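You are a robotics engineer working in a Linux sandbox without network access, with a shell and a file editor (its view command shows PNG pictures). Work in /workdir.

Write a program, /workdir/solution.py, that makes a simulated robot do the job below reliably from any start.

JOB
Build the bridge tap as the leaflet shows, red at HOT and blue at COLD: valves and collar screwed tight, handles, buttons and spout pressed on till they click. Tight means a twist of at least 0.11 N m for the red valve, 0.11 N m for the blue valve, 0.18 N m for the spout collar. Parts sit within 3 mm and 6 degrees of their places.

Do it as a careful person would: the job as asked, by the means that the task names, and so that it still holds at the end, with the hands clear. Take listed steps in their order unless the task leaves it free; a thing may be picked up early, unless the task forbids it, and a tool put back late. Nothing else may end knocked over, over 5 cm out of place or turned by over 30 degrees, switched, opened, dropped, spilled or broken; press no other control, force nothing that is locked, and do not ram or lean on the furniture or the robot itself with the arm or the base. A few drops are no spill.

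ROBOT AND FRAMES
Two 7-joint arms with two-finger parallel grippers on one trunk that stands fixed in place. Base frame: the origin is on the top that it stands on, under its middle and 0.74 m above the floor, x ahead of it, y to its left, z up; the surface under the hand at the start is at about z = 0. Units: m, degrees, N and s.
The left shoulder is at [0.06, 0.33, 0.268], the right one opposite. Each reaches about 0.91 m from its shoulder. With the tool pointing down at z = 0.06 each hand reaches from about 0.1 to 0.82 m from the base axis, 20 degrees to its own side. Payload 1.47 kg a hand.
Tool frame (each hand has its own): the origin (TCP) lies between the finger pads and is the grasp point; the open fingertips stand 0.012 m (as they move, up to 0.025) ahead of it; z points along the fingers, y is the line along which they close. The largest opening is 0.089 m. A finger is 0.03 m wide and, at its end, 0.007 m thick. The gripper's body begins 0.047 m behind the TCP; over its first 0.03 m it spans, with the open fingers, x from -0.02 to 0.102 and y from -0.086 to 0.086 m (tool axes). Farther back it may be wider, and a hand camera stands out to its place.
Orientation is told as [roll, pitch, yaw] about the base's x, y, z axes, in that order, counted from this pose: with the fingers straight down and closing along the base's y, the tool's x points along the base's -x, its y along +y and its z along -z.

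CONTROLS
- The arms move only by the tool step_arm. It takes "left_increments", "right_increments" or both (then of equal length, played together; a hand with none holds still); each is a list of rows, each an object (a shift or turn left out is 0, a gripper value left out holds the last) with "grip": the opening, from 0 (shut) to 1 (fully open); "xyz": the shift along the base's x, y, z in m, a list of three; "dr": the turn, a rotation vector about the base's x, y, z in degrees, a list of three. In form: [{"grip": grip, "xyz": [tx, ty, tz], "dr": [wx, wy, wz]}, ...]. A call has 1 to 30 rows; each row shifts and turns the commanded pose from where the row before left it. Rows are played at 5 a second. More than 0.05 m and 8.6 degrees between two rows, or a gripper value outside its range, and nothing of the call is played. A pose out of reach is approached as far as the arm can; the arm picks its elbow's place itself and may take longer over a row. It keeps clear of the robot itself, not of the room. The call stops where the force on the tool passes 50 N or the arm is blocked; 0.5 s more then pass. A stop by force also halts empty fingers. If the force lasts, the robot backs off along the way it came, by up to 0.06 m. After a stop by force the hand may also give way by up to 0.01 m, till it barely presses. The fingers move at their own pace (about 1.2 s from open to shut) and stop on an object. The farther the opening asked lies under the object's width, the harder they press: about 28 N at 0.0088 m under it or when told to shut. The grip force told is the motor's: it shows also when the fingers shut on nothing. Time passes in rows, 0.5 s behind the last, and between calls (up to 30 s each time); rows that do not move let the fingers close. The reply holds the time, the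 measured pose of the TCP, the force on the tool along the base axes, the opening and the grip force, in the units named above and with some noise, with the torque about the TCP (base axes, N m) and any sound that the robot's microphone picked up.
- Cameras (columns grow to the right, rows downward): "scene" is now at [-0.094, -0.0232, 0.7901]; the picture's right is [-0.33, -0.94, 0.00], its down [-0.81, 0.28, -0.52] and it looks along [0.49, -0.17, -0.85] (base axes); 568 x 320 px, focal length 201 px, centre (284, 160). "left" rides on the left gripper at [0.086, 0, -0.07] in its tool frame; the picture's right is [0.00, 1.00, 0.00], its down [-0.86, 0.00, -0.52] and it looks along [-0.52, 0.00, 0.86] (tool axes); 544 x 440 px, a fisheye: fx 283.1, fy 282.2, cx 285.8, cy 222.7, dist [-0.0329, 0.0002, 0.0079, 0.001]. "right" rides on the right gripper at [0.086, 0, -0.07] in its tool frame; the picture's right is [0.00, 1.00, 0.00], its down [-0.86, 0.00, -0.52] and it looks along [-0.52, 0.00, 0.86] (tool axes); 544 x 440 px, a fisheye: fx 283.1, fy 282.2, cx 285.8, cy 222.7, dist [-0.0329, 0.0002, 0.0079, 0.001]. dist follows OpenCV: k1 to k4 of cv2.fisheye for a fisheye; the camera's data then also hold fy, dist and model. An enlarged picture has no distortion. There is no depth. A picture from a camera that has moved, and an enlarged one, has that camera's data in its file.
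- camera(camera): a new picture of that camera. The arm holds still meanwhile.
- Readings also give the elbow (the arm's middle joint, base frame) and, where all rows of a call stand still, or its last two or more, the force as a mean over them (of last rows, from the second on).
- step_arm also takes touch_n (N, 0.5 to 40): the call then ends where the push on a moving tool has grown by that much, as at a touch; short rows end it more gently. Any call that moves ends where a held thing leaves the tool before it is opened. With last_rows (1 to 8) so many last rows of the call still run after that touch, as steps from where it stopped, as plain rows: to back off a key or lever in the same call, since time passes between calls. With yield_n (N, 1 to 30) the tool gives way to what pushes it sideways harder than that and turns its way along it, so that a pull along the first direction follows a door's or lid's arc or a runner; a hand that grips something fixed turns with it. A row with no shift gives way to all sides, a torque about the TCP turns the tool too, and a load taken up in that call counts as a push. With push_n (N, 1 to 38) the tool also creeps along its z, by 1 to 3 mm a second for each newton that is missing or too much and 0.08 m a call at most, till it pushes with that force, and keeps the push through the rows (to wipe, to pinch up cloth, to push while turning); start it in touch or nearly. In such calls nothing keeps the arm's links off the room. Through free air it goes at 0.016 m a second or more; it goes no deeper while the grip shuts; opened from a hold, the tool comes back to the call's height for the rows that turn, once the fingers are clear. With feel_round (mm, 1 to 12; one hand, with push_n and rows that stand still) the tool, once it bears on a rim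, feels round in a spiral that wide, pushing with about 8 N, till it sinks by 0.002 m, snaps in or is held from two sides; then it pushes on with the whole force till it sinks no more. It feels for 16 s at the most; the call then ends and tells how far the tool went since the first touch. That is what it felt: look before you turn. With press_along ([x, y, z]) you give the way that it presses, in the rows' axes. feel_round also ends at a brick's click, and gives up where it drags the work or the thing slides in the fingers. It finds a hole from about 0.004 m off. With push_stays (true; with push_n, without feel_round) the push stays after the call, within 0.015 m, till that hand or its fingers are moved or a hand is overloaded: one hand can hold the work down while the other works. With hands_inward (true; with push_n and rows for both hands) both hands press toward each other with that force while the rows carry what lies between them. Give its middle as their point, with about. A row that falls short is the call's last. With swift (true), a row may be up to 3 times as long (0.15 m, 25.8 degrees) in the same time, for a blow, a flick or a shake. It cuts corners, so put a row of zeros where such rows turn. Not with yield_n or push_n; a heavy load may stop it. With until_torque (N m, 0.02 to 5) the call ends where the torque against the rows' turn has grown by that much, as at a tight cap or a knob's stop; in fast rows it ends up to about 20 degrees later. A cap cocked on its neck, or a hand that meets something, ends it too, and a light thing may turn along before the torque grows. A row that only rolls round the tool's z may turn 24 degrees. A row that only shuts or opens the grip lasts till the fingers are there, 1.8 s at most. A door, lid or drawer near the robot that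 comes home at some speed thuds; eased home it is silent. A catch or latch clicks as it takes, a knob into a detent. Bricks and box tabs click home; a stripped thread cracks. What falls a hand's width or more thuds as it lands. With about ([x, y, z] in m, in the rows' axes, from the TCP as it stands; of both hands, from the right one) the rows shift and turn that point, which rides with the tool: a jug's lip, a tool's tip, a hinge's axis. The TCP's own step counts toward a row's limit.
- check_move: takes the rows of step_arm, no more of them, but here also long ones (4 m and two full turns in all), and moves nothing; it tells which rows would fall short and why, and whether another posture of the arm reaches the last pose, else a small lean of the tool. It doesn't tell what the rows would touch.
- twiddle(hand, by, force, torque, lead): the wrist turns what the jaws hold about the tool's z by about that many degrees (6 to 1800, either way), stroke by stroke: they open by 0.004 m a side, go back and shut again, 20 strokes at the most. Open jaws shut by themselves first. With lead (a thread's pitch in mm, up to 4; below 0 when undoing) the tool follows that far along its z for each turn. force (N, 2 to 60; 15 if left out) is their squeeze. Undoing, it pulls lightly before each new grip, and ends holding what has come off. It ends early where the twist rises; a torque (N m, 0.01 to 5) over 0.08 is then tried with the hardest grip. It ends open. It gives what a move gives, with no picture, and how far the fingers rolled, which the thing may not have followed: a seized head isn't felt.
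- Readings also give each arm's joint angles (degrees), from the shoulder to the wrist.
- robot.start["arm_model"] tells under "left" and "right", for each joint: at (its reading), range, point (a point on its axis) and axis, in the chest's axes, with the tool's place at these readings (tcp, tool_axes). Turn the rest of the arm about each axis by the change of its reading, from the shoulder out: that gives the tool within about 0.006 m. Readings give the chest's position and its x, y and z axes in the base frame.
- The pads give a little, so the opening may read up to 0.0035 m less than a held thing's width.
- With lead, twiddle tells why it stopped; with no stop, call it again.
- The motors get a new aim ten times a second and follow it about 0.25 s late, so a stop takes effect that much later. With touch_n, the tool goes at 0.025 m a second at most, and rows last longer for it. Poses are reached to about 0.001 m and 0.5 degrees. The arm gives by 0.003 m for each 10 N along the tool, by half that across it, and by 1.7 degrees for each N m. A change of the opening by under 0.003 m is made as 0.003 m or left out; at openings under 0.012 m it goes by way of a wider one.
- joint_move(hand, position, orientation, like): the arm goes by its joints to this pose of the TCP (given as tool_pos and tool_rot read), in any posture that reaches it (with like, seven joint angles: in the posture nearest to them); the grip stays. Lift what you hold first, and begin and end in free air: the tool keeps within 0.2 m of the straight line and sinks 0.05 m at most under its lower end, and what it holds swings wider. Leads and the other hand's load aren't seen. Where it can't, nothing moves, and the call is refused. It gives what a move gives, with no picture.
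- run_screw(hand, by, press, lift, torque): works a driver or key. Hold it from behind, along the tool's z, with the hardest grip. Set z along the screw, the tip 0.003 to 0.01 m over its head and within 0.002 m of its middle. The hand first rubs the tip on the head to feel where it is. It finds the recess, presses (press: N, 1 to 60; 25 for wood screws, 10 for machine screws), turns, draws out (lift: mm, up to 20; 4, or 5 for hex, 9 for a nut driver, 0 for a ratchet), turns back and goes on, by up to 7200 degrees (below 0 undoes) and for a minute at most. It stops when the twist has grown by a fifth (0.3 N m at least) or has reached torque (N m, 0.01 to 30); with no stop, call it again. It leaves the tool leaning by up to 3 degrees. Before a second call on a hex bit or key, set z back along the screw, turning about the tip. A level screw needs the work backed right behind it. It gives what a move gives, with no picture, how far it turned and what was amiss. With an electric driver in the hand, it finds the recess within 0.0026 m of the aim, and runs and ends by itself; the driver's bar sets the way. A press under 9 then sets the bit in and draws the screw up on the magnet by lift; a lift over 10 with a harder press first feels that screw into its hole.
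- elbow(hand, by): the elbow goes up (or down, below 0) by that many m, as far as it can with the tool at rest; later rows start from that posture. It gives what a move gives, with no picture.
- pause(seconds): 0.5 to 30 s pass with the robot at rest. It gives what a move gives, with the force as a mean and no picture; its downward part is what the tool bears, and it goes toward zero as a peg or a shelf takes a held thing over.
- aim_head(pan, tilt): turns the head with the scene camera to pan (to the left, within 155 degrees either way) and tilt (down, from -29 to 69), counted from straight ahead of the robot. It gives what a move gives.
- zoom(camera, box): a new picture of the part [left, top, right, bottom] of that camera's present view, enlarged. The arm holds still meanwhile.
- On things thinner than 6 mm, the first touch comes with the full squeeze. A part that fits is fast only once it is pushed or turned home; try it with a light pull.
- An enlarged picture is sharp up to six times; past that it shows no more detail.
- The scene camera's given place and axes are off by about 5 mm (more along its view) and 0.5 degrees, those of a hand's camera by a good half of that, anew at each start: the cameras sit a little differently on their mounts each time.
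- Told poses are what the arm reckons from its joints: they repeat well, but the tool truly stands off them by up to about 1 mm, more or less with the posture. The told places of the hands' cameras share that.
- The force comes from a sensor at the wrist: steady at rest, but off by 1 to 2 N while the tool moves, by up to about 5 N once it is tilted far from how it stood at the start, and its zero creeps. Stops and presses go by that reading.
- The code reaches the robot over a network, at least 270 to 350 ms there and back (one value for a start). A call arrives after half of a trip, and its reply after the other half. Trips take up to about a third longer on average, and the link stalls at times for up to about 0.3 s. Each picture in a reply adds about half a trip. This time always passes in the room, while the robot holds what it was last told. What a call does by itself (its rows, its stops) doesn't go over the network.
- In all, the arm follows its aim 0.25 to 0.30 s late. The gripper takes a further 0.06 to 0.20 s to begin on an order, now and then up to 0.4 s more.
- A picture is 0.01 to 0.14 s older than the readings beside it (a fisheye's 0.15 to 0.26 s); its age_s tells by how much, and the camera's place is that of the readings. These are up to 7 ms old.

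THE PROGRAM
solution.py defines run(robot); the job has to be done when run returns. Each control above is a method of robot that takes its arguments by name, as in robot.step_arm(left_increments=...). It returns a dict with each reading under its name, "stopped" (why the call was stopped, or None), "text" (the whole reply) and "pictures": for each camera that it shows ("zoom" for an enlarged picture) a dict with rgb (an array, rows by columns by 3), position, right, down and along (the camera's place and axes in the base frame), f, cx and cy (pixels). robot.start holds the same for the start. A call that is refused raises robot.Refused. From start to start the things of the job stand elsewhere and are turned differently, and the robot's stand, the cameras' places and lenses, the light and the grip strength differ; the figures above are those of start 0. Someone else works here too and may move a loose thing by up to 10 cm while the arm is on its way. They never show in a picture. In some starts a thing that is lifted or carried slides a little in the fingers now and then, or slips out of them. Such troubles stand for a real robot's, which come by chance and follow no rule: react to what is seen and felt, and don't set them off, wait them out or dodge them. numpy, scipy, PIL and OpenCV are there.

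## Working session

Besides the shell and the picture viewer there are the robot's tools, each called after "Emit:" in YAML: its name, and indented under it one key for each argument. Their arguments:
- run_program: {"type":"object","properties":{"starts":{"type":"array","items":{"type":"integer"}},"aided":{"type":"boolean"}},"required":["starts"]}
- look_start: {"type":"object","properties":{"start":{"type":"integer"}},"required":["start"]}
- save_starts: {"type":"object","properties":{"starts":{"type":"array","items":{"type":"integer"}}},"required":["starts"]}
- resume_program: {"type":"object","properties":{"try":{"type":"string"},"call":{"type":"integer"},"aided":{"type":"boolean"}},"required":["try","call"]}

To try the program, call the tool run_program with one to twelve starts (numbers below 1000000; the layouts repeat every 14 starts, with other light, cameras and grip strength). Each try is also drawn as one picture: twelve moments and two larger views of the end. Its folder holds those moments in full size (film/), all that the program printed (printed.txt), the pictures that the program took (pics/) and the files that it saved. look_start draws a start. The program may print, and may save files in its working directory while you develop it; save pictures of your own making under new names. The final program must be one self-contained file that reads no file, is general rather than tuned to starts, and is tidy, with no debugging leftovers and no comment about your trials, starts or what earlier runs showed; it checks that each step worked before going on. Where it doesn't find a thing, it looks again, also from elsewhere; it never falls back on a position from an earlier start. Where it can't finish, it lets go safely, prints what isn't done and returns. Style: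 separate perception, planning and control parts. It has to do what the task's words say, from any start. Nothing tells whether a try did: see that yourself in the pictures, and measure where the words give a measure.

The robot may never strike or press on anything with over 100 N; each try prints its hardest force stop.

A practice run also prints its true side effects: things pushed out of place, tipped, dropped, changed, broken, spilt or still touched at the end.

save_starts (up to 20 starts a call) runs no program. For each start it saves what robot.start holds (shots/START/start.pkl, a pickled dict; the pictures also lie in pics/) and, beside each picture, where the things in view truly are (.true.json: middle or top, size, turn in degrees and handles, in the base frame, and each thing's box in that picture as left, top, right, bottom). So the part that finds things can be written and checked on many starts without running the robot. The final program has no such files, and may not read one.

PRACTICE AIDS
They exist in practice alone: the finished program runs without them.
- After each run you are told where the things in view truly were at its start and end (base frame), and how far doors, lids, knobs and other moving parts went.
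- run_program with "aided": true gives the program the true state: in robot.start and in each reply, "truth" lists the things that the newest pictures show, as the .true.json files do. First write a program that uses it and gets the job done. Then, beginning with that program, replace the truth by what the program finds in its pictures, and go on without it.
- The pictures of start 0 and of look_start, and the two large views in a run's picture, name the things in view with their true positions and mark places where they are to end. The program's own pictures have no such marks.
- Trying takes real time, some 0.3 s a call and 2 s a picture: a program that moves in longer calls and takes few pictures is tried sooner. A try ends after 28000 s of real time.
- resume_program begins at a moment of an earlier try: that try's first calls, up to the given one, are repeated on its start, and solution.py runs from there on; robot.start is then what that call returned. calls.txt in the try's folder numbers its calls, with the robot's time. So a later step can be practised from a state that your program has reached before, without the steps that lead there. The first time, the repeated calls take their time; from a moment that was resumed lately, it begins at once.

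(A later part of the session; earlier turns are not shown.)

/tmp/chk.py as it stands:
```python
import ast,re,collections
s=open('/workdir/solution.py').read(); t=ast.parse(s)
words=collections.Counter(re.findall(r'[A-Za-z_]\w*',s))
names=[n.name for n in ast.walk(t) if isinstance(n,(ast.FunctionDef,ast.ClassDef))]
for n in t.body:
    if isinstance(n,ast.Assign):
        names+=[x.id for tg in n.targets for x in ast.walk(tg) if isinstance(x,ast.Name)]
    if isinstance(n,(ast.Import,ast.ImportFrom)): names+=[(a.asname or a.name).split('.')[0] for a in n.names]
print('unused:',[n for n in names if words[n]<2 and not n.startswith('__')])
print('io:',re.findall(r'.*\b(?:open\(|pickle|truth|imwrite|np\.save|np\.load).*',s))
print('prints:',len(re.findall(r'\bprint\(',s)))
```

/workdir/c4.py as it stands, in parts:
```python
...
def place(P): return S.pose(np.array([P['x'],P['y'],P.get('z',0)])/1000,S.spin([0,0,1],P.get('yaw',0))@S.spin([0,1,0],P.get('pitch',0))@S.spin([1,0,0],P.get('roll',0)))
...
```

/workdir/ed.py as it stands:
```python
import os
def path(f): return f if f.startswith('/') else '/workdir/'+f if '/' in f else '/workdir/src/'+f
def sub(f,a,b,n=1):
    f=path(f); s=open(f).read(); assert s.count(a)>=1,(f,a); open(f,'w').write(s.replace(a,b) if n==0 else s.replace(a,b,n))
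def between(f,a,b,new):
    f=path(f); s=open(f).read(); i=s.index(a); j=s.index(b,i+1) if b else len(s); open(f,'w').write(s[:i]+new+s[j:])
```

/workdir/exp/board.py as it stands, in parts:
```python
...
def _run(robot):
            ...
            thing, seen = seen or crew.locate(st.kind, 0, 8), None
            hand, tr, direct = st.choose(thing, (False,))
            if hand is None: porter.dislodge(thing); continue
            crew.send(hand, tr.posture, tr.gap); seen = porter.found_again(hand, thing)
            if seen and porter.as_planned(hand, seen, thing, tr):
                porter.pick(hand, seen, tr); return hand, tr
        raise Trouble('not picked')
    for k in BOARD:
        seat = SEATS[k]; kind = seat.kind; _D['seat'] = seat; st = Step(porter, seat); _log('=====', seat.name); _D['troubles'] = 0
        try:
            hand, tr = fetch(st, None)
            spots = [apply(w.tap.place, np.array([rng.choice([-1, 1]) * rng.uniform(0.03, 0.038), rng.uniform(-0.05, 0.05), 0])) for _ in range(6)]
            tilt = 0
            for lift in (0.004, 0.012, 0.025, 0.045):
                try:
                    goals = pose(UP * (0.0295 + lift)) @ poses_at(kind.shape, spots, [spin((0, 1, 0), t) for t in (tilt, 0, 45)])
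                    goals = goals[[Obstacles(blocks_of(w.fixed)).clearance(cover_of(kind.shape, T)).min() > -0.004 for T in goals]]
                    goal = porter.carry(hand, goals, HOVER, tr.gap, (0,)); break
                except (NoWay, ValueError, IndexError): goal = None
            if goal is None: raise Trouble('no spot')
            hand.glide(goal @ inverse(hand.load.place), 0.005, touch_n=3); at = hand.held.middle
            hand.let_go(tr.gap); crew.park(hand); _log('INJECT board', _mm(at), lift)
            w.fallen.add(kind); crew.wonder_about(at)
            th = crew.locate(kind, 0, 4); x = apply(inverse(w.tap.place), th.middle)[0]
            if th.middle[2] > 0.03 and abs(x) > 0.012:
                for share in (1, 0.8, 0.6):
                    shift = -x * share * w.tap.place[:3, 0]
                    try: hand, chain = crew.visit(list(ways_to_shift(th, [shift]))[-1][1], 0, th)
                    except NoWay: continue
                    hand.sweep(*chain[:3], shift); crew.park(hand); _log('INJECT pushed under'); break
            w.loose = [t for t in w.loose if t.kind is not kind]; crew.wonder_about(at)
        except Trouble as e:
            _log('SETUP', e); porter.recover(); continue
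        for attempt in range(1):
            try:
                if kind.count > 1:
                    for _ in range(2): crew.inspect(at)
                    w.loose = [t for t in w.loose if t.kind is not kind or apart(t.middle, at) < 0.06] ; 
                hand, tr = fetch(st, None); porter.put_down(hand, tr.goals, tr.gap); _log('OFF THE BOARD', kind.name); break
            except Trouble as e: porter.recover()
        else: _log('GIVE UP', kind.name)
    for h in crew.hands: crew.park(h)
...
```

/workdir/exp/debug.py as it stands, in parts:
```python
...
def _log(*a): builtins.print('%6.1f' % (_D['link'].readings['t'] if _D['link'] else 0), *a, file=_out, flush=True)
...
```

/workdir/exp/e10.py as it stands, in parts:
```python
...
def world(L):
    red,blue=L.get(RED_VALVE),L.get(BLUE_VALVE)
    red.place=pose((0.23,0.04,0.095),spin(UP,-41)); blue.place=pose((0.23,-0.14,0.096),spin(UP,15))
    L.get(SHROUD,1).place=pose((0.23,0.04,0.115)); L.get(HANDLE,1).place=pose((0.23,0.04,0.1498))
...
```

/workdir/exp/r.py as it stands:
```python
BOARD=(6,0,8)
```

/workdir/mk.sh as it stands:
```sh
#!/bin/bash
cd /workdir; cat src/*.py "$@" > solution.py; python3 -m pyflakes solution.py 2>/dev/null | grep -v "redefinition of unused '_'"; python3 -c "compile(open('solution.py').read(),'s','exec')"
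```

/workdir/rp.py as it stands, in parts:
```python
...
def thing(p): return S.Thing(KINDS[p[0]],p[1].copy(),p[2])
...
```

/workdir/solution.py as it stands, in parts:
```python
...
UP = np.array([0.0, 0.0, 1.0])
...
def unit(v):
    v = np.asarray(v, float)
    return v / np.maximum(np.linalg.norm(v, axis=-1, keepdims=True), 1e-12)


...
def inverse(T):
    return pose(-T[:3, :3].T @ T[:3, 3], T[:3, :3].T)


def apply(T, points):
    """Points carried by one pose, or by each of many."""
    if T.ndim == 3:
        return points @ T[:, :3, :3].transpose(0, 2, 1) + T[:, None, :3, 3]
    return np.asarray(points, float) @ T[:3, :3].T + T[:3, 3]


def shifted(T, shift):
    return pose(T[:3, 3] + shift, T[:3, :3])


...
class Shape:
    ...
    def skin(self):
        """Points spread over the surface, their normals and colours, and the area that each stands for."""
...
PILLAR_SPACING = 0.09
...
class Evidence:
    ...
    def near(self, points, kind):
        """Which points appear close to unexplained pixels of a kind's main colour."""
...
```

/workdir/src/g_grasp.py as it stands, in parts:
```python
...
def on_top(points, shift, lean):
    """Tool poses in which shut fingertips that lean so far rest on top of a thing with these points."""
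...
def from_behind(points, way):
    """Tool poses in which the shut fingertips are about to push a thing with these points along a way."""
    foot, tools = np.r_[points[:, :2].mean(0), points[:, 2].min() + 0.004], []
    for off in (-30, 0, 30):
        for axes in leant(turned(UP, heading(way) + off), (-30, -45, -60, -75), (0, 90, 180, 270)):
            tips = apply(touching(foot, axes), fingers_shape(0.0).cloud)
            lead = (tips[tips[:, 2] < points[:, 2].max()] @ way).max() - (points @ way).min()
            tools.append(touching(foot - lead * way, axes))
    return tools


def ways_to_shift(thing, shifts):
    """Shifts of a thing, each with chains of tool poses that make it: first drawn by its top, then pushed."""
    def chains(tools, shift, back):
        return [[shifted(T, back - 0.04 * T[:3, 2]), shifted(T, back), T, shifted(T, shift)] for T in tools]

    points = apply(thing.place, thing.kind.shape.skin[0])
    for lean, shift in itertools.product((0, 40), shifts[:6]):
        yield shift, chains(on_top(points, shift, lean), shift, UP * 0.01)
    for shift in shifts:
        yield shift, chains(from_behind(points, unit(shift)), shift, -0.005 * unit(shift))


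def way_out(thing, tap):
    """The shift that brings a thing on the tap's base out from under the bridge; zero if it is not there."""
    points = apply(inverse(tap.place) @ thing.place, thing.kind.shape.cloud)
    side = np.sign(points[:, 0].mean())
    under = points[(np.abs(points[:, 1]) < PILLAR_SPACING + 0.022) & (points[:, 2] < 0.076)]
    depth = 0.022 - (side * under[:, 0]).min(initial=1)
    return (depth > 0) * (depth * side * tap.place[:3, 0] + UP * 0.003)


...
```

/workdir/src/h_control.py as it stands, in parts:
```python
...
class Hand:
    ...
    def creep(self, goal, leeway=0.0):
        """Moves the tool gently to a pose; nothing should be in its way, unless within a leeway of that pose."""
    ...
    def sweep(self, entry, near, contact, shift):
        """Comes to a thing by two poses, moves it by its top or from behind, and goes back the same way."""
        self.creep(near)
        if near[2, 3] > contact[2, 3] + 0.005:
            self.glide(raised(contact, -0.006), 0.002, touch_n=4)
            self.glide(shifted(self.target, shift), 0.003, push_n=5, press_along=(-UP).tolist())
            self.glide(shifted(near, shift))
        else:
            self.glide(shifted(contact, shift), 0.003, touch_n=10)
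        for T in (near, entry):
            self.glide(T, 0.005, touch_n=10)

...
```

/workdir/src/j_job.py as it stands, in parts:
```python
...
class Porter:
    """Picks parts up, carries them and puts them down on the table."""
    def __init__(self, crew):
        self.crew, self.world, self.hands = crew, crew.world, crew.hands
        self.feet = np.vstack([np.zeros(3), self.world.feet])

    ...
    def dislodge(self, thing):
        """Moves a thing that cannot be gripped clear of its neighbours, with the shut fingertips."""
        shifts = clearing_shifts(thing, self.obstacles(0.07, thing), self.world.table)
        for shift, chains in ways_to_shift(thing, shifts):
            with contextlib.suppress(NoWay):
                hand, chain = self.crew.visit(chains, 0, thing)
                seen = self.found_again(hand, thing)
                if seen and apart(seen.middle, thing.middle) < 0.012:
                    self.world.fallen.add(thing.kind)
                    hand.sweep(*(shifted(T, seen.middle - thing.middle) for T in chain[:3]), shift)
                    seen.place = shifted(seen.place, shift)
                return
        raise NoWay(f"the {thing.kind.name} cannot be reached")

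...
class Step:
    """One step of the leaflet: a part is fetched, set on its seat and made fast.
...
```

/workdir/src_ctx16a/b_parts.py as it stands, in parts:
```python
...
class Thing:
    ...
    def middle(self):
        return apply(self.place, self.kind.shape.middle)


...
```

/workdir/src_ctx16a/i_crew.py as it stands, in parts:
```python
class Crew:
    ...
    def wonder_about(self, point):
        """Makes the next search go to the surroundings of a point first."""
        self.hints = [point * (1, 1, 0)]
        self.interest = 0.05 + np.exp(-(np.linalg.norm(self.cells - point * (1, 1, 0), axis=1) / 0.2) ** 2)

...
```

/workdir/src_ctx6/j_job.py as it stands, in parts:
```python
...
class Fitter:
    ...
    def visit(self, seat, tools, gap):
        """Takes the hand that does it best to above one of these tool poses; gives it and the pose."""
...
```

```bash
cd /workdir; export OMP_NUM_THREADS=1 OPENBLAS_NUM_THREADS=1; python3 - <<'E'
from ed import *
between('src/g_grasp.py','''def ways_to_shift(thing, shifts):''','''def way_out(thing, tap):''','''def ways_to_shift(thing, shifts, tries):
    """Shifts of a thing, each with chains of tool poses that make it. Each try begins with another manner."""
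    points = apply(thing.place, thing.kind.shape.skin[0])
    manners = collections.deque([((shift, on_top(points, shift, 0), UP * 0.01) for shift in shifts[:6]),
                                 ((shift, from_behind(points, unit(shift)), -0.005 * unit(shift)) for shift in shifts),
                                 ((shift, on_top(points, shift, 40), UP * 0.01) for shift in shifts[:6])])
    manners.rotate(-tries)
    for shift, tools, back in itertools.chain(*manners):
        yield shift, [[shifted(T, back - 0.04 * T[:3, 2]), shifted(T, back), T, shifted(T, shift)] for T in tools]


''')
sub('src/g_grasp.py',"tips[tips[:, 2] < points[:, 2].max()] @ way","tips[tips[:, 2] < points[:, 2].max() + 0.004] @ way")
sub('src/j_job.py',"for shift, chains in ways_to_shift(thing, shifts):\n            with contextlib.suppress(NoWay):\n                hand, chain = self.crew.visit(chains, 0, thing)\n","for shift, chains in ways_to_shift(thing, shifts, self.sweeps):\n            with contextlib.suppress(NoWay):\n                hand, chain = self.crew.visit(chains, 0, thing)\n                self.sweeps += 1\n")
sub('src/j_job.py',"self.feet = np.vstack([np.zeros(3), self.world.feet])","self.feet, self.sweeps = np.vstack([np.zeros(3), self.world.feet]), 0")
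sub('src/h_control.py','''        self.creep(near)
        if near[2, 3]''','''        self.creep(near, 0.005)
        if near[2, 3]''')
E
./mk.sh; python3 /tmp/chk.py; awk 'length>120' solution.py; sed -n '/^class Porter/,/def recover/p' src/j_job.py; sed -n '/^def clearing_shifts/,/^def from_above/p' src/g_grasp.py
```

```text
unused: []
io: []
prints: 3
class Porter:
    """Picks parts up, carries them and puts them down on the table."""

    def __init__(self, crew):
        self.crew, self.world, self.hands = crew, crew.world, crew.hands
        self.feet, self.sweeps = np.vstack([np.zeros(3), self.world.feet]), 0

    def obstacles(self, girth, without=None):
        """What stands on the table, with the robot's feet as posts of some radius."""
        things = [thing for thing in self.world.things if thing is not without]
        return Obstacles(blocks_of(things) + [(pose(foot), (0, 0, 0.3), girth) for foot in self.feet])

    def spots(self, avoid):
        return free_spots(self.world.table, self.obstacles(0.13), self.world.tap.place[:3, 3], self.feet, avoid)

    def transfers(self, thing, holds, goal_sets, rise, fine):
        """The ways in which the hands can take a thing to the first set of goals that is within their reach."""
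        for goals in goal_sets:
            found = []
            for hand, hold in itertools.product(self.hands, holds):
                gap = hold.width + (LEAST_PLAY if fine else PLAY)
                spaces = self.crew.space(hand, gap), self.crew.space(hand, gap, None, finger_cover(hold.least), thing)
                found.append((hand, plan_transfer(*spaces, hand.joints, thing, hold, goals, rise, fine)))
            if any(transfer.hold for _, transfer in found):
                return found
        return []

    def found_again(self, hand, thing):
        """A thing as the hand above it sees it, or None; as it was seen last, if the tap hides it from there."""
        view = hand.look(thing.middle, max(0.07, thing.kind.shape.radius))
        if share_seen(view, thing, self.world.built) < 0.5 * share_seen(view, thing, []):
            return thing
        if self.world.upset(thing):
            seen = self.world.reconsider([view], thing)
        else:
            found = [seen for seen in self.world.update(view) if seen.kind is thing.kind]
            seen = min(found, key=lambda seen: apart(seen.middle, thing.middle), default=None)
        if seen is None or apart(seen.middle, thing.middle) > (0.05 if seen.trust > 1 else 0.012):
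            self.crew.wonder_about(thing.middle)
            return None
        return seen

    def as_planned(self, hand, seen, thing, transfer):
        """Whether a thing that is seen anew can still be taken as was planned."""
        if np.linalg.norm(seen.middle - thing.middle) > 0.012 or angle(seen.place[:3, 2], thing.place[:3, 2]) > 15:
            return False
        seen.place = matched(seen.kind, thing.place, seen.place)
        return self.crew.space(hand, transfer.gap).hand_clearance((seen.place @ transfer.grasp)[None])[0] > -0.0012

    def pick(self, hand, thing, transfer):
        """Takes a thing up."""
        tool, hold = thing.place @ transfer.grasp, transfer.hold
        hand.glide(backed(tool, thing.kind.standoff))
        hand.creep(tool, 0.003)
        hand.grip(0)
        if not hold.fits(hand.gap):
            hand.grip(transfer.gap)
            self.world.fallen.add(thing.kind)
            raise Trouble(f"the {thing.kind.name} did not come between the fingers as it should")
        self.world.forget(thing)
        place = inverse(hand.tool) @ thing.place
        place[1, 3] = inverse(transfer.grasp)[1, 3]
        hand.load = Thing(thing.kind, place)
        way, out = thing.place[:3, 2] if thing.place[2, 2] > 0.8 else UP, way_out(thing, self.world.tap)
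        if out.any():
            hand.creep(shifted(hand.target, out))
        hand.glide(shifted(hand.target, way * HOVER), 0.012)
        self.look_at_load(hand)

    def look_at_load(self, hand, view=None):
        """Finds how a part sits in the fingers now; true if it was made out."""
        held = hand.held
        view = view or hand.look(apply(held.place, UP * 0.02) if held.kind is SPOUT else held.middle, 0.045)
        tool = view.screens[0][1]
        thing, share = in_fingers(view, Thing(held.kind, tool @ hand.load.place), tool)
        if share > 0.5:
            hand.load = Thing(held.kind, inverse(tool) @ thing.place)
        return share > 0.5

    def carry(self, hand, goals, rise, gap, graces=(0, 0.002, 0.004)):
        """Takes a held part to above one of the goals, or to above one that is higher by a grace; gives it."""
        space = self.crew.space(hand, gap, load=finger_cover(hand.gap))
        for grace in graces:
            lifted = pose(UP * grace) @ goals
            goal, posture, _ = plan_placing(space, hand.joints, hand.load.kind, inverse(hand.load.place), lifted, rise)
            if goal is not None:
                self.crew.send(hand, posture)
                return goal
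        raise NoWay(f"the {hand.load.kind.name} cannot be set down as it is held")

    def put_down(self, hand, goals, gap, graces=(0, 0.002, 0.004)):
        """Sets a held part on the table; the way there is planned anew if it has swung in the fingers."""
        for _ in range(3):
            goal, axis = self.carry(hand, goals, HOVER, gap, graces), hand.load.place[:3, 2]
            known = self.look_at_load(hand)
            if angle(axis, hand.load.place[:3, 2]) < 10:
                break
        tool = goal @ inverse(hand.load.place)
        hand.glide(raised(tool, 0.02), 0.02 if known else 0.005, touch_n=3)
        hand.glide(raised(tool, -0.006 - apply(goal, hand.load.kind.shape.cloud)[:, 2].min()), 0.003, touch_n=2.5)
        thing = hand.let_go(gap)
        self.world.loose.append(Thing(thing.kind, thing.place, 1.0))
        if thing.place[2, 2] < 0.95 or not known:
            self.world.fallen.add(thing.kind)

    def dislodge(self, thing):
        """Moves a thing that cannot be gripped clear of its neighbours, with the shut fingertips."""
        shifts = clearing_shifts(thing, self.obstacles(0.07, thing), self.world.table)
        for shift, chains in ways_to_shift(thing, shifts, self.sweeps):
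            with contextlib.suppress(NoWay):
                hand, chain = self.crew.visit(chains, 0, thing)
                self.sweeps += 1
                seen = self.found_again(hand, thing)
                if seen and apart(seen.middle, thing.middle) < 0.012:
                    self.world.fallen.add(thing.kind)
                    hand.sweep(*(shifted(T, seen.middle - thing.middle) for T in chain[:3]), shift)
                    seen.place = shifted(seen.place, shift)
                return
        raise NoWay(f"the {thing.kind.name} cannot be reached")

    def recover(self):
def clearing_shifts(thing, obstacles, table):
    """The shifts that would give a thing more room, the best first. On the tap's base, the room above it counts."""
    points = apply(thing.place, thing.kind.shape.skin[0][::3])
    points = points + UP * 0.04 * (points[:, 2].min() > 0.015)
    shifts = np.array([length * level(way) for length in (0.035, 0.024, 0.013) for way in range(0, 360, 15)])
    spheres = np.pad(points + np.linspace(0, shifts, 8)[:, :, None], ((0, 0), (0, 0), (0, 0), (0, 1)))
    room = np.array([obstacles.clearance(stage, 0.3) for stage in spheres])
    gains = room.min(2).mean(0) + 0.3 * np.minimum(table.inside(thing.middle + shifts), 0.15)
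    return [shifts[k] for k in np.argsort(-gains) if (room[-1, k] - room[0, k]).mean() > 0.002]


def on_top(points, shift, lean):
    """Tool poses in which shut fingertips that lean so far rest on top of a thing with these points."""
    upper = points[points[:, 2] > points[:, 2].max() - 0.001]
    top = np.r_[np.median(upper[:, :2], axis=0), upper[:, 2].max() + 0.001]
    ways, turns = (range(0, 360, 30), range(0, 360, 90)) if lean else ([0], range(0, 360, 30))
    return [touching(top + off * shift, axes)
            for off in (0, 0.12) for way in ways for axes in leant(turned(UP, way), [lean], turns)]


def from_behind(points, way):
    """Tool poses in which the shut fingertips are about to push a thing with these points along a way."""
    foot, tools = np.r_[points[:, :2].mean(0), points[:, 2].min() + 0.004], []
    for off in (-30, 0, 30):
        for axes in leant(turned(UP, heading(way) + off), (-30, -45, -60, -75), (0, 90, 180, 270)):
            tips = apply(touching(foot, axes), fingers_shape(0.0).cloud)
            lead = (tips[tips[:, 2] < points[:, 2].max() + 0.004] @ way).max() - (points @ way).min()
            tools.append(touching(foot - lead * way, axes))
    return tools


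def ways_to_shift(thing, shifts, tries):
    """Shifts of a thing, each with chains of tool poses that make it. Each try begins with another manner."""
    points = apply(thing.place, thing.kind.shape.skin[0])
    manners = collections.deque([((shift, on_top(points, shift, 0), UP * 0.01) for shift in shifts[:6]),
                                 ((shift, from_behind(points, unit(shift)), -0.005 * unit(shift)) for shift in shifts),
                                 ((shift, on_top(points, shift, 40), UP * 0.01) for shift in shifts[:6])])
    manners.rotate(-tries)
    for shift, tools, back in itertools.chain(*manners):
        yield shift, [[shifted(T, back - 0.04 * T[:3, 2]), shifted(T, back), T, shifted(T, shift)] for T in tools]


def way_out(thing, tap):
    """The shift that brings a thing on the tap's base out from under the bridge; zero if it is not there."""
    points = apply(inverse(tap.place) @ thing.place, thing.kind.shape.cloud)
    side = np.sign(points[:, 0].mean())
    under = points[(np.abs(points[:, 1]) < PILLAR_SPACING + 0.022) & (points[:, 2] < 0.076)]
    depth = 0.022 - (side * under[:, 0]).min(initial=1)
    return (depth > 0) * (depth * side * tap.place[:3, 0] + UP * 0.003)


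def from_above(T, height, gap):
```

```bash
cd /workdir; export OMP_NUM_THREADS=1 OPENBLAS_NUM_THREADS=1; python3 - <<'E'
from ed import *
between('src/g_grasp.py','''    points = apply(inverse(tap.place) @ thing.place, thing.kind.shape.cloud)
    side =''','''def from_above''','''    points = apply(inverse(tap.place) @ thing.place, thing.kind.shape.skin[0])
    side, half = np.sign(points[:, 0].mean()), np.array([0.022, PILLAR_SPACING + 0.022, 0.025])
    under = points[(np.abs(points - UP * 0.053) < half).all(1)]
    return (half[0] - (side * under[:, 0]).min()) * side * tap.place[:3, 0] + UP * 0.003 if len(under) else np.zeros(3)


''')
E
./mk.sh; python3 /tmp/chk.py; awk 'length>120' solution.py; timeout 300 python3 t80.py 0 2; rm -rf src_ctx16b; cp -r src src_ctx16b; cp solution.py solution_plain_065.py
```

```text
unused: []
io: []
prints: 3
0 red valve 90 [ -6.91 -55.08] PUSH r lean 60 shift [35. -0.  0.] 2s [-31.1 -31.1   3. ]
0 red index button 0 [ 9.4  49.53] DRAG r lean 40 shift [ 30.31 -17.5    0.  ] 8s [15.41 15.41  3.  ]
0 spout collar 0 [ 3.2  27.54] PUSH r lean 60 shift [35. -0.  0.] 5s [28.04 28.04  3.  ]
0 valve shroud 93 [13.05 37.9 ] DRAG l lean 0 shift [35. -0.  0.] 2s [19.75 19.75  3.  ]
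0 cross handle 180 [-9.73 43.58] PUSH r lean 45 shift [-35.  -0.   0.] 2s [-29.16 -29.16   3.  ]
0 nylon bush 0 [-6.01 -9.28] PUSH r lean 75 shift [ 30.31 -17.5    0.  ] 6s [-21.68 -21.68   3.  ]
2 red valve 90 [-11.27  20.47] PUSH l lean 30 shift [33.81 -9.06  0.  ] 4s [-40.77   0.     3.  ]
2 red index button 0 [ 4.42 13.85] PUSH r lean 75 shift [-17.5   30.31   0.  ] 3s [26.78  0.    3.  ]
2 spout collar 90 [ 4.51 22.61] PUSH r lean 75 shift [-17.5   30.31   0.  ] 4s [41.08  0.    3.  ]
2 valve shroud 180 [ -3.33 -43.79] PUSH r lean 45 shift [-24.   0.   0.] 3s [-38.11   0.     3.  ]
2 cross handle 180 [  0.76 -22.77] PUSH r lean 45 shift [-33.81   9.06   0.  ] 4s [43.9  0.   3. ]
2 nylon bush 81 [11.68 52.09] PUSH l lean 60 shift [12.56  3.36  0.  ] 6s [25.85  0.    3.  ]
```

Emit:
run_program:
  starts: [139,140,141,142,143,144,145,146,147,148]

```text
start 139: the program ran to its end; ended at 1420 s after 791 calls; force stops 0; side effects: none; picture: runs/065_start139/film.png
truly, at the start (base frame, m): valve shroud middle [0.323, -0.323, 0.016], turned -83.0 degrees; valve shroud middle [0.384, -0.358, 0.016], turned -6.0 degrees; nylon bush middle [0.065, -0.527, 0.013], turned -58.0 degrees; red valve middle [0.115, -0.012, 0.012], turned 59.0 degrees; cross handle middle [0.265, 0.201, 0.011], turned 29.0 degrees; red index button middle [0.331, -0.141, 0.008], turned 74.0 degrees; blue valve middle [0.128, 0.059, 0.012], turned 26.0 degrees; cross handle middle [0.343, 0.025, 0.011], turned -178.0 degrees; blue index button middle [0.381, -0.056, 0.008], turned 143.0 degrees; spout collar middle [0.322, -0.399, 0.013], turned -106.0 degrees; swan neck spout middle [0.326, -0.609, 0.092], turned 14.0 degrees; leaflet middle [0.581, -0.257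, 0.133], turned -91.0 degrees; spout block middle [0.32, -0.587, 0.02], turned 14.0 degrees; valve block middle [0.184, 0.01, 0.01], turned -85.0 degrees
truly, at the end (base frame, m): valve shroud middle [0.23, -0.159, 0.131], turned -62.0 degrees; valve shroud middle [0.229, -0.34, 0.131], turned -85.0 degrees; red valve middle [0.23, -0.16, 0.128], turned -40.0 degrees; cross handle middle [0.23, -0.16, 0.161], turned 90.0 degrees; red index button middle [0.23, -0.16, 0.175], turned 58.0 degrees; blue valve middle [0.23, -0.34, 0.128], turned -61.0 degrees; cross handle middle [0.23, -0.34, 0.161], turned 0.0 degrees; blue index button middle [0.23, -0.34, 0.175], turned -177.0 degrees; spout collar middle [0.23, -0.25, 0.132], turned -144.0 degrees; swan neck spout middle [0.181, -0.25, 0.199], turned -90.0 degrees; leaflet middle [0.581, -0.257, 0.133], turned -91.0 degrees
Setback with the red index button at HOT: the red index button did not come between the fingers as it should.
The tap is built.

start 140: the program ran to its end; ended at 1452 s after 789 calls; force stops 0; side effects: none; picture: runs/065_start140/film.png
truly, at the start (base frame, m): valve shroud middle [0.413, -0.673, 0.016], turned -138.0 degrees; valve shroud middle [0.315, -0.503, 0.016], turned 49.0 degrees; nylon bush middle [0.271, -0.341, 0.013], turned -16.0 degrees; red valve middle [0.173, -0.208, 0.012], turned -105.0 degrees; cross handle middle [0.067, -0.176, 0.011], turned -37.0 degrees; red index button middle [0.294, -0.117, 0.008], turned -53.0 degrees; blue valve middle [0.138, -0.073, 0.012], turned -141.0 degrees; cross handle middle [0.125, 0.043, 0.011], turned -45.0 degrees; blue index button middle [0.303, -0.062, 0.008], turned 56.0 degrees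; spout collar middle [0.413, -0.165, 0.013], turned -97.0 degrees; swan neck spout middle [0.719, -0.425, 0.092], turned 45.0 degrees; leaflet middle [0.534, -0.062, 0.133], turned -47.0 degrees; spout block middle [0.703, -0.41, 0.02], turned 45.0 degrees; valve block middle [0.141, -0.141, 0.01], turned -45.0 degrees
truly, at the end (base frame, m): valve shroud middle [0.402, -0.36, 0.131], turned -113.0 degrees; valve shroud middle [0.275, -0.233, 0.131], turned 74.0 degrees; nylon bush middle [0.339, -0.297, 0.127], turned 170.0 degrees; red valve middle [0.276, -0.233, 0.128], turned 4.0 degrees; cross handle middle [0.276, -0.233, 0.161], turned 136.0 degrees; red index button middle [0.276, -0.233, 0.175], turned -46.0 degrees; blue valve middle [0.403, -0.361, 0.128], turned -162.0 degrees; cross handle middle [0.403, -0.361, 0.161], turned -135.0 degrees; blue index button middle [0.403, -0.361, 0.175], turned 1.0 degrees; spout collar middle [0.339, -0.297, 0.132], turned 163.0 degrees; swan neck spout middle [0.304, -0.332, 0.199], turned -45.0 degrees
Setback with the blue valve at COLD: the blue valve did not come between the fingers as it should.
The tap is built.

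start 141: the program ran to its end; ended at 1228 s after 682 calls; force stops 0; side effects: none; picture: runs/065_start141/film.png
truly, at the start (base frame, m): valve shroud middle [0.108, -0.185, 0.016], turned 39.0 degrees; valve shroud middle [0.371, -0.097, 0.016], turned 42.0 degrees; nylon bush middle [0.535, -0.325, 0.013], turned 41.0 degrees; red valve middle [0.113, 0.092, 0.012], turned -107.0 degrees; cross handle middle [0.226, 0.371, 0.011], turned -83.0 degrees; red index button middle [0.299, 0.042, 0.008], turned -1.0 degrees; blue valve middle [0.115, 0.192, 0.012], turned -179.0 degrees; cross handle middle [0.379, 0.111, 0.011], turned 74.0 degrees; blue index button middle [0.291, 0.095, 0.008], turned -177.0 degrees; spout collar middle [0.305, -0.199, 0.013], turned 147.0 degrees; swan neck spout middle [0.219, -0.471, 0.092], turned -35.0 degrees; leaflet middle [0.573, 0.011, 0.133], turned -81.0 degrees; valve block middle [0.2, 0.2, 0.01], turned -90.0 degrees; spout block middle [0.231, -0.453, 0.02], turned -35.0 degrees
truly, at the end (base frame, m): valve shroud middle [0.231, -0.14, 0.131], turned 59.0 degrees; valve shroud middle [0.23, 0.041, 0.131], turned 22.0 degrees; nylon bush middle [0.23, -0.05, 0.127], turned 98.0 degrees; red valve middle [0.23, 0.04, 0.128], turned -171.0 degrees; cross handle middle [0.23, -0.14, 0.161], turned 0.0 degrees; red index button middle [0.23, 0.04, 0.175], turned -13.0 degrees; blue valve middle [0.23, -0.14, 0.128], turned -59.0 degrees; cross handle middle [0.23, 0.04, 0.161], turned 90.0 degrees; blue index button middle [0.23, -0.14, 0.175], turned -157.0 degrees; spout collar middle [0.23, -0.05, 0.132], turned 129.0 degrees; swan neck spout middle [0.181, -0.05, 0.199],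 turned -90.0 degrees; spout block middle [0.231, -0.453, 0.02], turned -35.0 degrees
The tap is built.

start 142: the program ran to its end; ended at 1608 s after 897 calls; force stops 0; side effects: none; picture: runs/065_start142/film.png
truly, at the start (base frame, m): valve shroud middle [0.189, -0.573, 0.016], turned 59.0 degrees; valve shroud middle [0.388, -0.446, 0.016], turned 158.0 degrees; nylon bush middle [0.188, -0.452, 0.013], turned 63.0 degrees; red valve middle [0.12, 0.01, 0.012], turned -49.0 degrees; cross handle middle [0.203, 0.194, 0.011], turned 30.0 degrees; red index button middle [0.396, -0.056, 0.008], turned 78.0 degrees; blue valve middle [0.18, 0.077, 0.012], turned 78.0 degrees; cross handle middle [0.382, 0.032, 0.011], turned 180.0 degrees; blue index button middle [0.28, -0.018, 0.008], turned -91.0 degrees; spout collar middle [0.307, -0.354, 0.013], turned -40.0 degrees; swan neck spout middle [0.32, -0.667, 0.092], turned 29.0 degrees; leaflet middle [0.57, -0.151, 0.133], turned -92.0 degrees; valve block middle [0.202, 0.006, 0.01], turned -100.0 degrees; spout block middle [0.309, -0.648, 0.02], turned 29.0 degrees
truly, at the end (base frame, m): valve shroud middle [0.23, -0.159, 0.131], turned 158.0 degrees; valve shroud middle [0.229, -0.34, 0.131], turned -24.0 degrees; nylon bush middle [0.23, -0.25, 0.127], turned -33.0 degrees; red valve middle [0.23, -0.16, 0.128], turned -121.0 degrees; cross handle middle [0.23, -0.16, 0.161], turned 0.0 degrees; red index button middle [0.23, -0.16, 0.175], turned 59.0 degrees; blue valve middle [0.23, -0.34, 0.128], turned -60.0 degrees; cross handle middle [0.23, -0.34, 0.161], turned 0.0 degrees; blue index button middle [0.23, -0.34, 0.175], turned -68.0 degrees; spout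 collar middle [0.23, -0.25, 0.132], turned -5.0 degrees; swan neck spout middle [0.181, -0.25, 0.199], turned -90.0 degrees; leaflet middle [0.57, -0.151, 0.133], turned -92.0 degrees
The tap is built.

start 143: the program ran to its end; ended at 1429 s after 781 calls; force stops 0; side effects: none; picture: runs/065_start143/film.png
truly, at the start (base frame, m): valve shroud middle [0.39, -0.142, 0.016], turned -138.0 degrees; valve shroud middle [0.599, -0.341, 0.016], turned 57.0 degrees; nylon bush middle [0.421, -0.445, 0.013], turned -55.0 degrees; red valve middle [0.223, -0.179, 0.012], turned 111.0 degrees; cross handle middle [0.028, -0.208, 0.011], turned 84.0 degrees; red index button middle [0.314, -0.072, 0.008], turned -61.0 degrees; blue valve middle [0.141, -0.056, 0.012], turned 37.0 degrees; cross handle middle [0.171, 0.032, 0.011], turned 55.0 degrees; blue index button middle [0.213, -0.066, 0.008], turned 149.0 degrees; spout collar middle [0.52, -0.412, 0.013], turned -120.0 degrees; swan neck spout middle [0.618, -0.562, 0.092], turned 23.0 degrees; leaflet middle [0.575, -0.031, 0.133], turned -28.0 degrees; spout block middle [0.609, -0.542, 0.02], turned 23.0 degrees
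truly, at the end (base frame, m): valve shroud middle [0.277, -0.233, 0.131], turned -153.0 degrees; valve shroud middle [0.404, -0.361, 0.131], turned 41.0 degrees; red valve middle [0.276, -0.233, 0.128], turned 24.0 degrees; cross handle middle [0.403, -0.361, 0.161], turned 45.0 degrees; red index button middle [0.276, -0.233, 0.175], turned -79.0 degrees; blue valve middle [0.403, -0.361, 0.128], turned -53.0 degrees; cross handle middle [0.276, -0.233, 0.161], turned 45.0 degrees; blue index button middle [0.403, -0.361, 0.175], turned 74.0 degrees; spout collar middle [0.339, -0.297, 0.133], turned -128.0 degrees; swan neck spout middle [0.304, -0.332, 0.199], turned -45.0 degrees
The tap is built.

start 144: the program ran to its end; ended at 1332 s after 774 calls; force stops 0; side effects: none; picture: runs/065_start144/film.png
truly, at the start (base frame, m): valve shroud middle [0.159, -0.151, 0.016], turned 4.0 degrees; valve shroud middle [0.178, -0.378, 0.016], turned -108.0 degrees; nylon bush middle [0.147, -0.098, 0.013], turned -77.0 degrees; red valve middle [0.12, 0.173, 0.012], turned -142.0 degrees; cross handle middle [0.191, 0.393, 0.011], turned -107.0 degrees; red index button middle [0.309, 0.017, 0.008], turned -170.0 degrees; blue valve middle [0.264, 0.226, 0.012], turned -2.0 degrees; cross handle middle [0.282, 0.297, 0.011], turned -61.0 degrees; blue index button middle [0.305, 0.136, 0.008], turned -6.0 degrees; spout collar middle [0.298, -0.271, 0.013], turned -148.0 degrees; swan neck spout middle [0.361, -0.427, 0.092], turned -27.0 degrees; leaflet middle [0.54, -0.07, 0.133], turned -87.0 degrees; valve block middle [0.2, 0.2, 0.01], turned -90.0 degrees; spout block middle [0.371, -0.408, 0.02], turned -27.0 degrees
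truly, at the end (base frame, m): valve shroud middle [0.23, -0.14, 0.131], turned -16.0 degrees; valve shroud middle [0.23, 0.039, 0.131], turned -128.0 degrees; nylon bush middle [0.23, -0.05, 0.127], turned -58.0 degrees; red valve middle [0.23, 0.04, 0.128], turned -40.0 degrees; cross handle middle [0.23, -0.14, 0.161], turned 180.0 degrees; red index button middle [0.23, 0.04, 0.175], turned 169.0 degrees; blue valve middle [0.23, -0.14, 0.128], turned -40.0 degrees; cross handle middle [0.23, 0.04, 0.161], turned -89.0 degrees; blue index button middle [0.23, -0.14, 0.175], turned -65.0 degrees; spout collar middle [0.23, -0.05, 0.133], turned -124.0 degrees; swan neck spout middle [0.181, -0.05, 0.199], turned -90.0 degrees
Setback with the valve shroud at HOT: the valve shroud at HOT does not sit right.
The tap is built.

start 145: the program ran to its end; ended at 1452 s after 807 calls; force stops 0; side effects: none; picture: runs/065_start145/film.png
truly, at the start (base frame, m): valve shroud middle [0.005, -0.539, 0.016], turned -163.0 degrees; valve shroud middle [0.056, -0.176, 0.016], turned 7.0 degrees; nylon bush middle [0.389, -0.366, 0.013], turned 46.0 degrees; red valve middle [0.212, 0.037, 0.041], turned -95.0 degrees; cross handle middle [0.095, 0.207, 0.011], turned 19.0 degrees; red index button middle [0.28, 0.078, 0.008], turned -87.0 degrees; blue valve middle [0.127, 0.092, 0.012], turned 116.0 degrees; cross handle middle [0.457, 0.144, 0.011], turned 69.0 degrees; blue index button middle [0.406, 0.072, 0.008], turned -68.0 degrees; spout collar middle [0.292, -0.344, 0.013], turned -136.0 degrees; swan neck spout middle [0.262, -0.579, 0.092], turned -21.0 degrees; leaflet middle [0.547, -0.243, 0.133], turned -93.0 degrees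; spout block middle [0.269, -0.558, 0.02], turned -21.0 degrees; valve block middle [0.214, 0.065, 0.01], turned -95.0 degrees
truly, at the end (base frame, m): valve shroud middle [0.231, -0.06, 0.131], turned 128.0 degrees; valve shroud middle [0.231, -0.24, 0.131], turned -54.0 degrees; nylon bush middle [0.231, -0.15, 0.127], turned 46.0 degrees; red valve middle [0.23, -0.06, 0.128], turned -99.0 degrees; cross handle middle [0.23, -0.24, 0.161], turned -90.0 degrees; red index button middle [0.23, -0.06, 0.175], turned -108.0 degrees; blue valve middle [0.23, -0.24, 0.128], turned -35.0 degrees; cross handle middle [0.23, -0.06, 0.161], turned 90.0 degrees; blue index button middle [0.23, -0.24, 0.175], turned -109.0 degrees; spout collar middle [0.23, -0.15, 0.133], turned 168.0 degrees; swan neck spout middle [0.181, -0.149, 0.199], turned -92.0 degrees; spout block middle [0.27, -0.558, 0.02], turned -21.0 degrees
Setback with the nylon bush: the nylon bush slipped out of the fingers.
The tap is built.

start 146: the program ran to its end; ended at 1263 s after 696 calls; force stops 0; side effects: none; picture: runs/065_start146/film.png
truly, at the start (base frame, m): valve shroud middle [0.207, -0.257, 0.016], turned -38.0 degrees; valve shroud middle [0.351, -0.069, 0.016], turned 45.0 degrees; nylon bush middle [0.253, -0.468, 0.013], turned 16.0 degrees; red valve middle [0.08, 0.135, 0.012], turned 32.0 degrees; cross handle middle [0.209, 0.378, 0.011], turned 112.0 degrees; red index button middle [0.322, 0.192, 0.008], turned 164.0 degrees; blue valve middle [0.053, 0.221, 0.012], turned -68.0 degrees; cross handle middle [0.35, 0.389, 0.011], turned 128.0 degrees; blue index button middle [0.353, 0.233, 0.008], turned -3.0 degrees; spout collar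 middle [0.323, -0.227, 0.013], turned 165.0 degrees; swan neck spout middle [0.384, -0.395, 0.092], turned 37.0 degrees; leaflet middle [0.502, 0.052, 0.133], turned -87.0 degrees; spout block middle [0.371, -0.377, 0.02], turned 37.0 degrees
truly, at the end (base frame, m): valve shroud middle [0.229, 0.04, 0.131], turned -98.0 degrees; valve shroud middle [0.229, -0.14, 0.131], turned 25.0 degrees; cross handle middle [0.23, -0.14, 0.161], turned -90.0 degrees; red index button middle [0.23, 0.04, 0.175], turned 142.0 degrees; cross handle middle [0.23, 0.04, 0.161], turned 90.0 degrees; blue index button middle [0.23, -0.14, 0.175], turned 56.0 degrees; spout collar middle [0.23, -0.05, 0.132], turned 147.0 degrees; swan neck spout middle [0.181, -0.05, 0.199], turned -90.0 degrees
The tap is built.

start 147: the program ran to its end; ended at 1436 s after 833 calls; force stops 0; side effects: none; picture: runs/065_start147/film.png
truly, at the start (base frame, m): valve shroud middle [0.128, -0.615, 0.016], turned 63.0 degrees; valve shroud middle [0.086, -0.458, 0.016], turned 165.0 degrees; nylon bush middle [0.381, -0.43, 0.013], turned -54.0 degrees; red valve middle [0.128, -0.072, 0.012], turned -173.0 degrees; cross handle middle [0.171, 0.145, 0.011], turned 37.0 degrees; red index button middle [0.275, -0.01, 0.008], turned 16.0 degrees; blue valve middle [0.146, -0.001, 0.012], turned -18.0 degrees; cross handle middle [0.278, 0.1, 0.011], turned -9.0 degrees; blue index button middle [0.313, -0.022, 0.008], turned 179.0 degrees; spout collar middle [0.292, -0.445, 0.013], turned -168.0 degrees; swan neck spout middle [0.371, -0.635, 0.092], turned -3.0 degrees; leaflet middle [0.487, -0.167, 0.133], turned -84.0 degrees; spout block middle [0.372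, -0.613, 0.02], turned -3.0 degrees; valve block middle [0.2, 0.0, 0.01], turned -90.0 degrees
truly, at the end (base frame, m): valve shroud middle [0.231, -0.16, 0.131], turned 163.0 degrees; valve shroud middle [0.231, -0.34, 0.131], turned 165.0 degrees; nylon bush middle [0.23, -0.25, 0.127], turned 125.0 degrees; red valve middle [0.23, -0.16, 0.128], turned 161.0 degrees; cross handle middle [0.23, -0.16, 0.161], turned 0.0 degrees; red index button middle [0.23, -0.16, 0.175], turned -5.0 degrees; blue valve middle [0.23, -0.34, 0.128], turned -40.0 degrees; cross handle middle [0.23, -0.34, 0.161], turned 90.0 degrees; blue index button middle [0.23, -0.34, 0.175], turned -137.0 degrees; spout collar middle [0.23, -0.25, 0.132], turned -64.0 degrees; swan neck spout middle [0.181, -0.25, 0.199], turned -90.0 degrees; leaflet middle [0.487, -0.167, 0.133], turned -84.0 degrees
Setback with the red valve at HOT: the red valve did not come between the fingers as it should.
The tap is built.

start 148: the program ran to its end; ended at 1346 s after 755 calls; force stops 0; side effects: none; picture: runs/065_start148/film.png
truly, at the start (base frame, m): valve shroud middle [0.469, -0.286, 0.016], turned 77.0 degrees; valve shroud middle [0.563, -0.299, 0.016], turned -111.0 degrees; nylon bush middle [0.367, -0.61, 0.013], turned 139.0 degrees; red valve middle [0.186, -0.214, 0.012], turned 123.0 degrees; cross handle middle [0.013, -0.197, 0.011], turned -112.0 degrees; red index button middle [0.308, -0.02, 0.008], turned 40.0 degrees; blue valve middle [0.087, -0.152, 0.041], turned -36.0 degrees; cross handle middle [0.137, 0.053, 0.011], turned 90.0 degrees; blue index button middle [0.116, -0.069, 0.008], turned 69.0 degrees; spout collar middle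 [0.444, -0.483, 0.013], turned -122.0 degrees; swan neck spout middle [0.732, -0.44, 0.092], turned 83.0 degrees; leaflet middle [0.549, -0.021, 0.133], turned -59.0 degrees
truly, at the end (base frame, m): valve shroud middle [0.404, -0.361, 0.131], turned 23.0 degrees; valve shroud middle [0.275, -0.233, 0.131], turned -87.0 degrees; nylon bush middle [0.339, -0.297, 0.127], turned -158.0 degrees; red valve middle [0.276, -0.233, 0.128], turned -32.0 degrees; cross handle middle [0.276, -0.233, 0.161], turned 135.0 degrees; red index button middle [0.276, -0.233, 0.175], turned 26.0 degrees; cross handle middle [0.403, -0.361, 0.161], turned 44.0 degrees; blue index button middle [0.403, -0.361, 0.175], turned -27.0 degrees; spout collar middle [0.339, -0.297, 0.133], turned -116.0 degrees; swan neck spout middle [0.305, -0.332, 0.199], turned -44.0 degrees
The tap is built.
```

View /workdir/runs/065_start144/film.png

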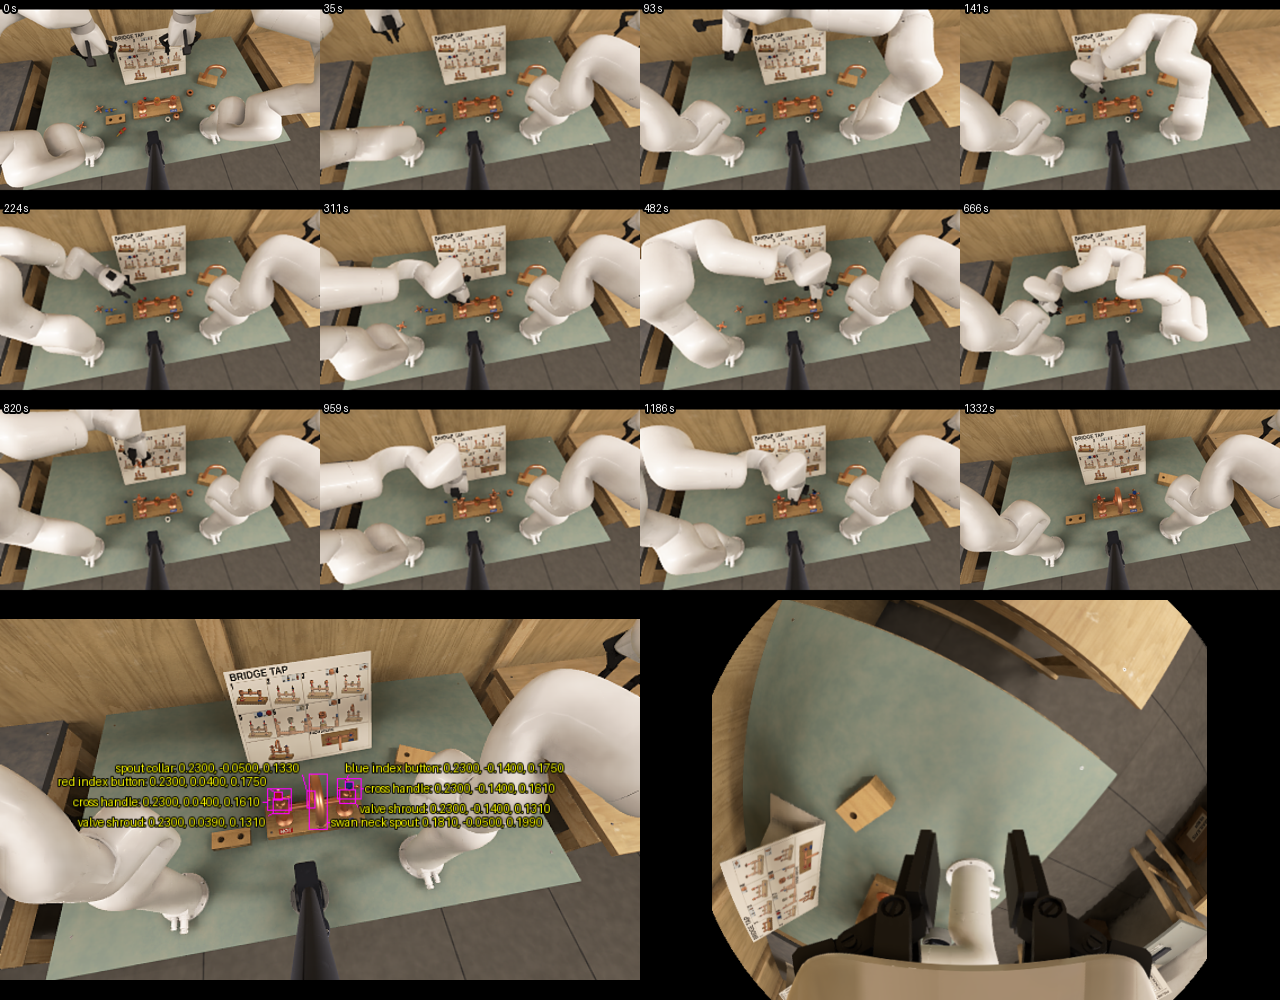

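```bash
cd /workdir; cmp solution.py solution_plain_065.py && echo same; ls runs/065_start144; ls runs/065_start144/film
```

```text
same
calls.txt
film
film.png
pics
printed.txt
solution.py
00_0s.png
01_35s.png
02_93s.png
03_141s.png
04_224s.png
05_311s.png
06_482s.png
07_666s.png
08_820s.png
09_959s.png
10_1186s.png
11_1332s.png
```

```bash
cd /workdir; python3 - <<'E'
from ed import *
sub('exp/board.py',"tilt = 0\n","tilt = rng.choice([0, 0, 90])\n")
sub('exp/board.py',"rng.uniform(0.03, 0.038), rng.uniform(-0.05, 0.05), 0])) for _ in range(6)]","rng.uniform(0.022, 0.036), rng.uniform(-0.06, 0.06), 0])) for _ in range(8)]")
sub('exp/board.py',"list(ways_to_shift(th, [shift]))[-1][1]","next(ways_to_shift(th, [shift], 1))[1]")
sub('exp/board.py',"for attempt in range(1):","for attempt in range(2):")
sub('exp/board.py',"            w.loose = [t for t in w.loose if t.kind is not kind]; crew.wonder_about(at)\n","            if th.middle[2] < 0.03: _log('SETUP fell off'); continue\n            w.loose = [t for t in w.loose if t.kind is not kind]; crew.wonder_about(at)\n")
sub('exp/board.py',"st = Step(porter, seat); _log(","porter = Porter(crew); st = Step(porter, seat); _log(")
E
echo "BOARD=(8,9,6,0,7)" > exp/r.py; ./mk.sh exp/debug.py exp/board.py exp/r.py
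```

```text
(no output)
```

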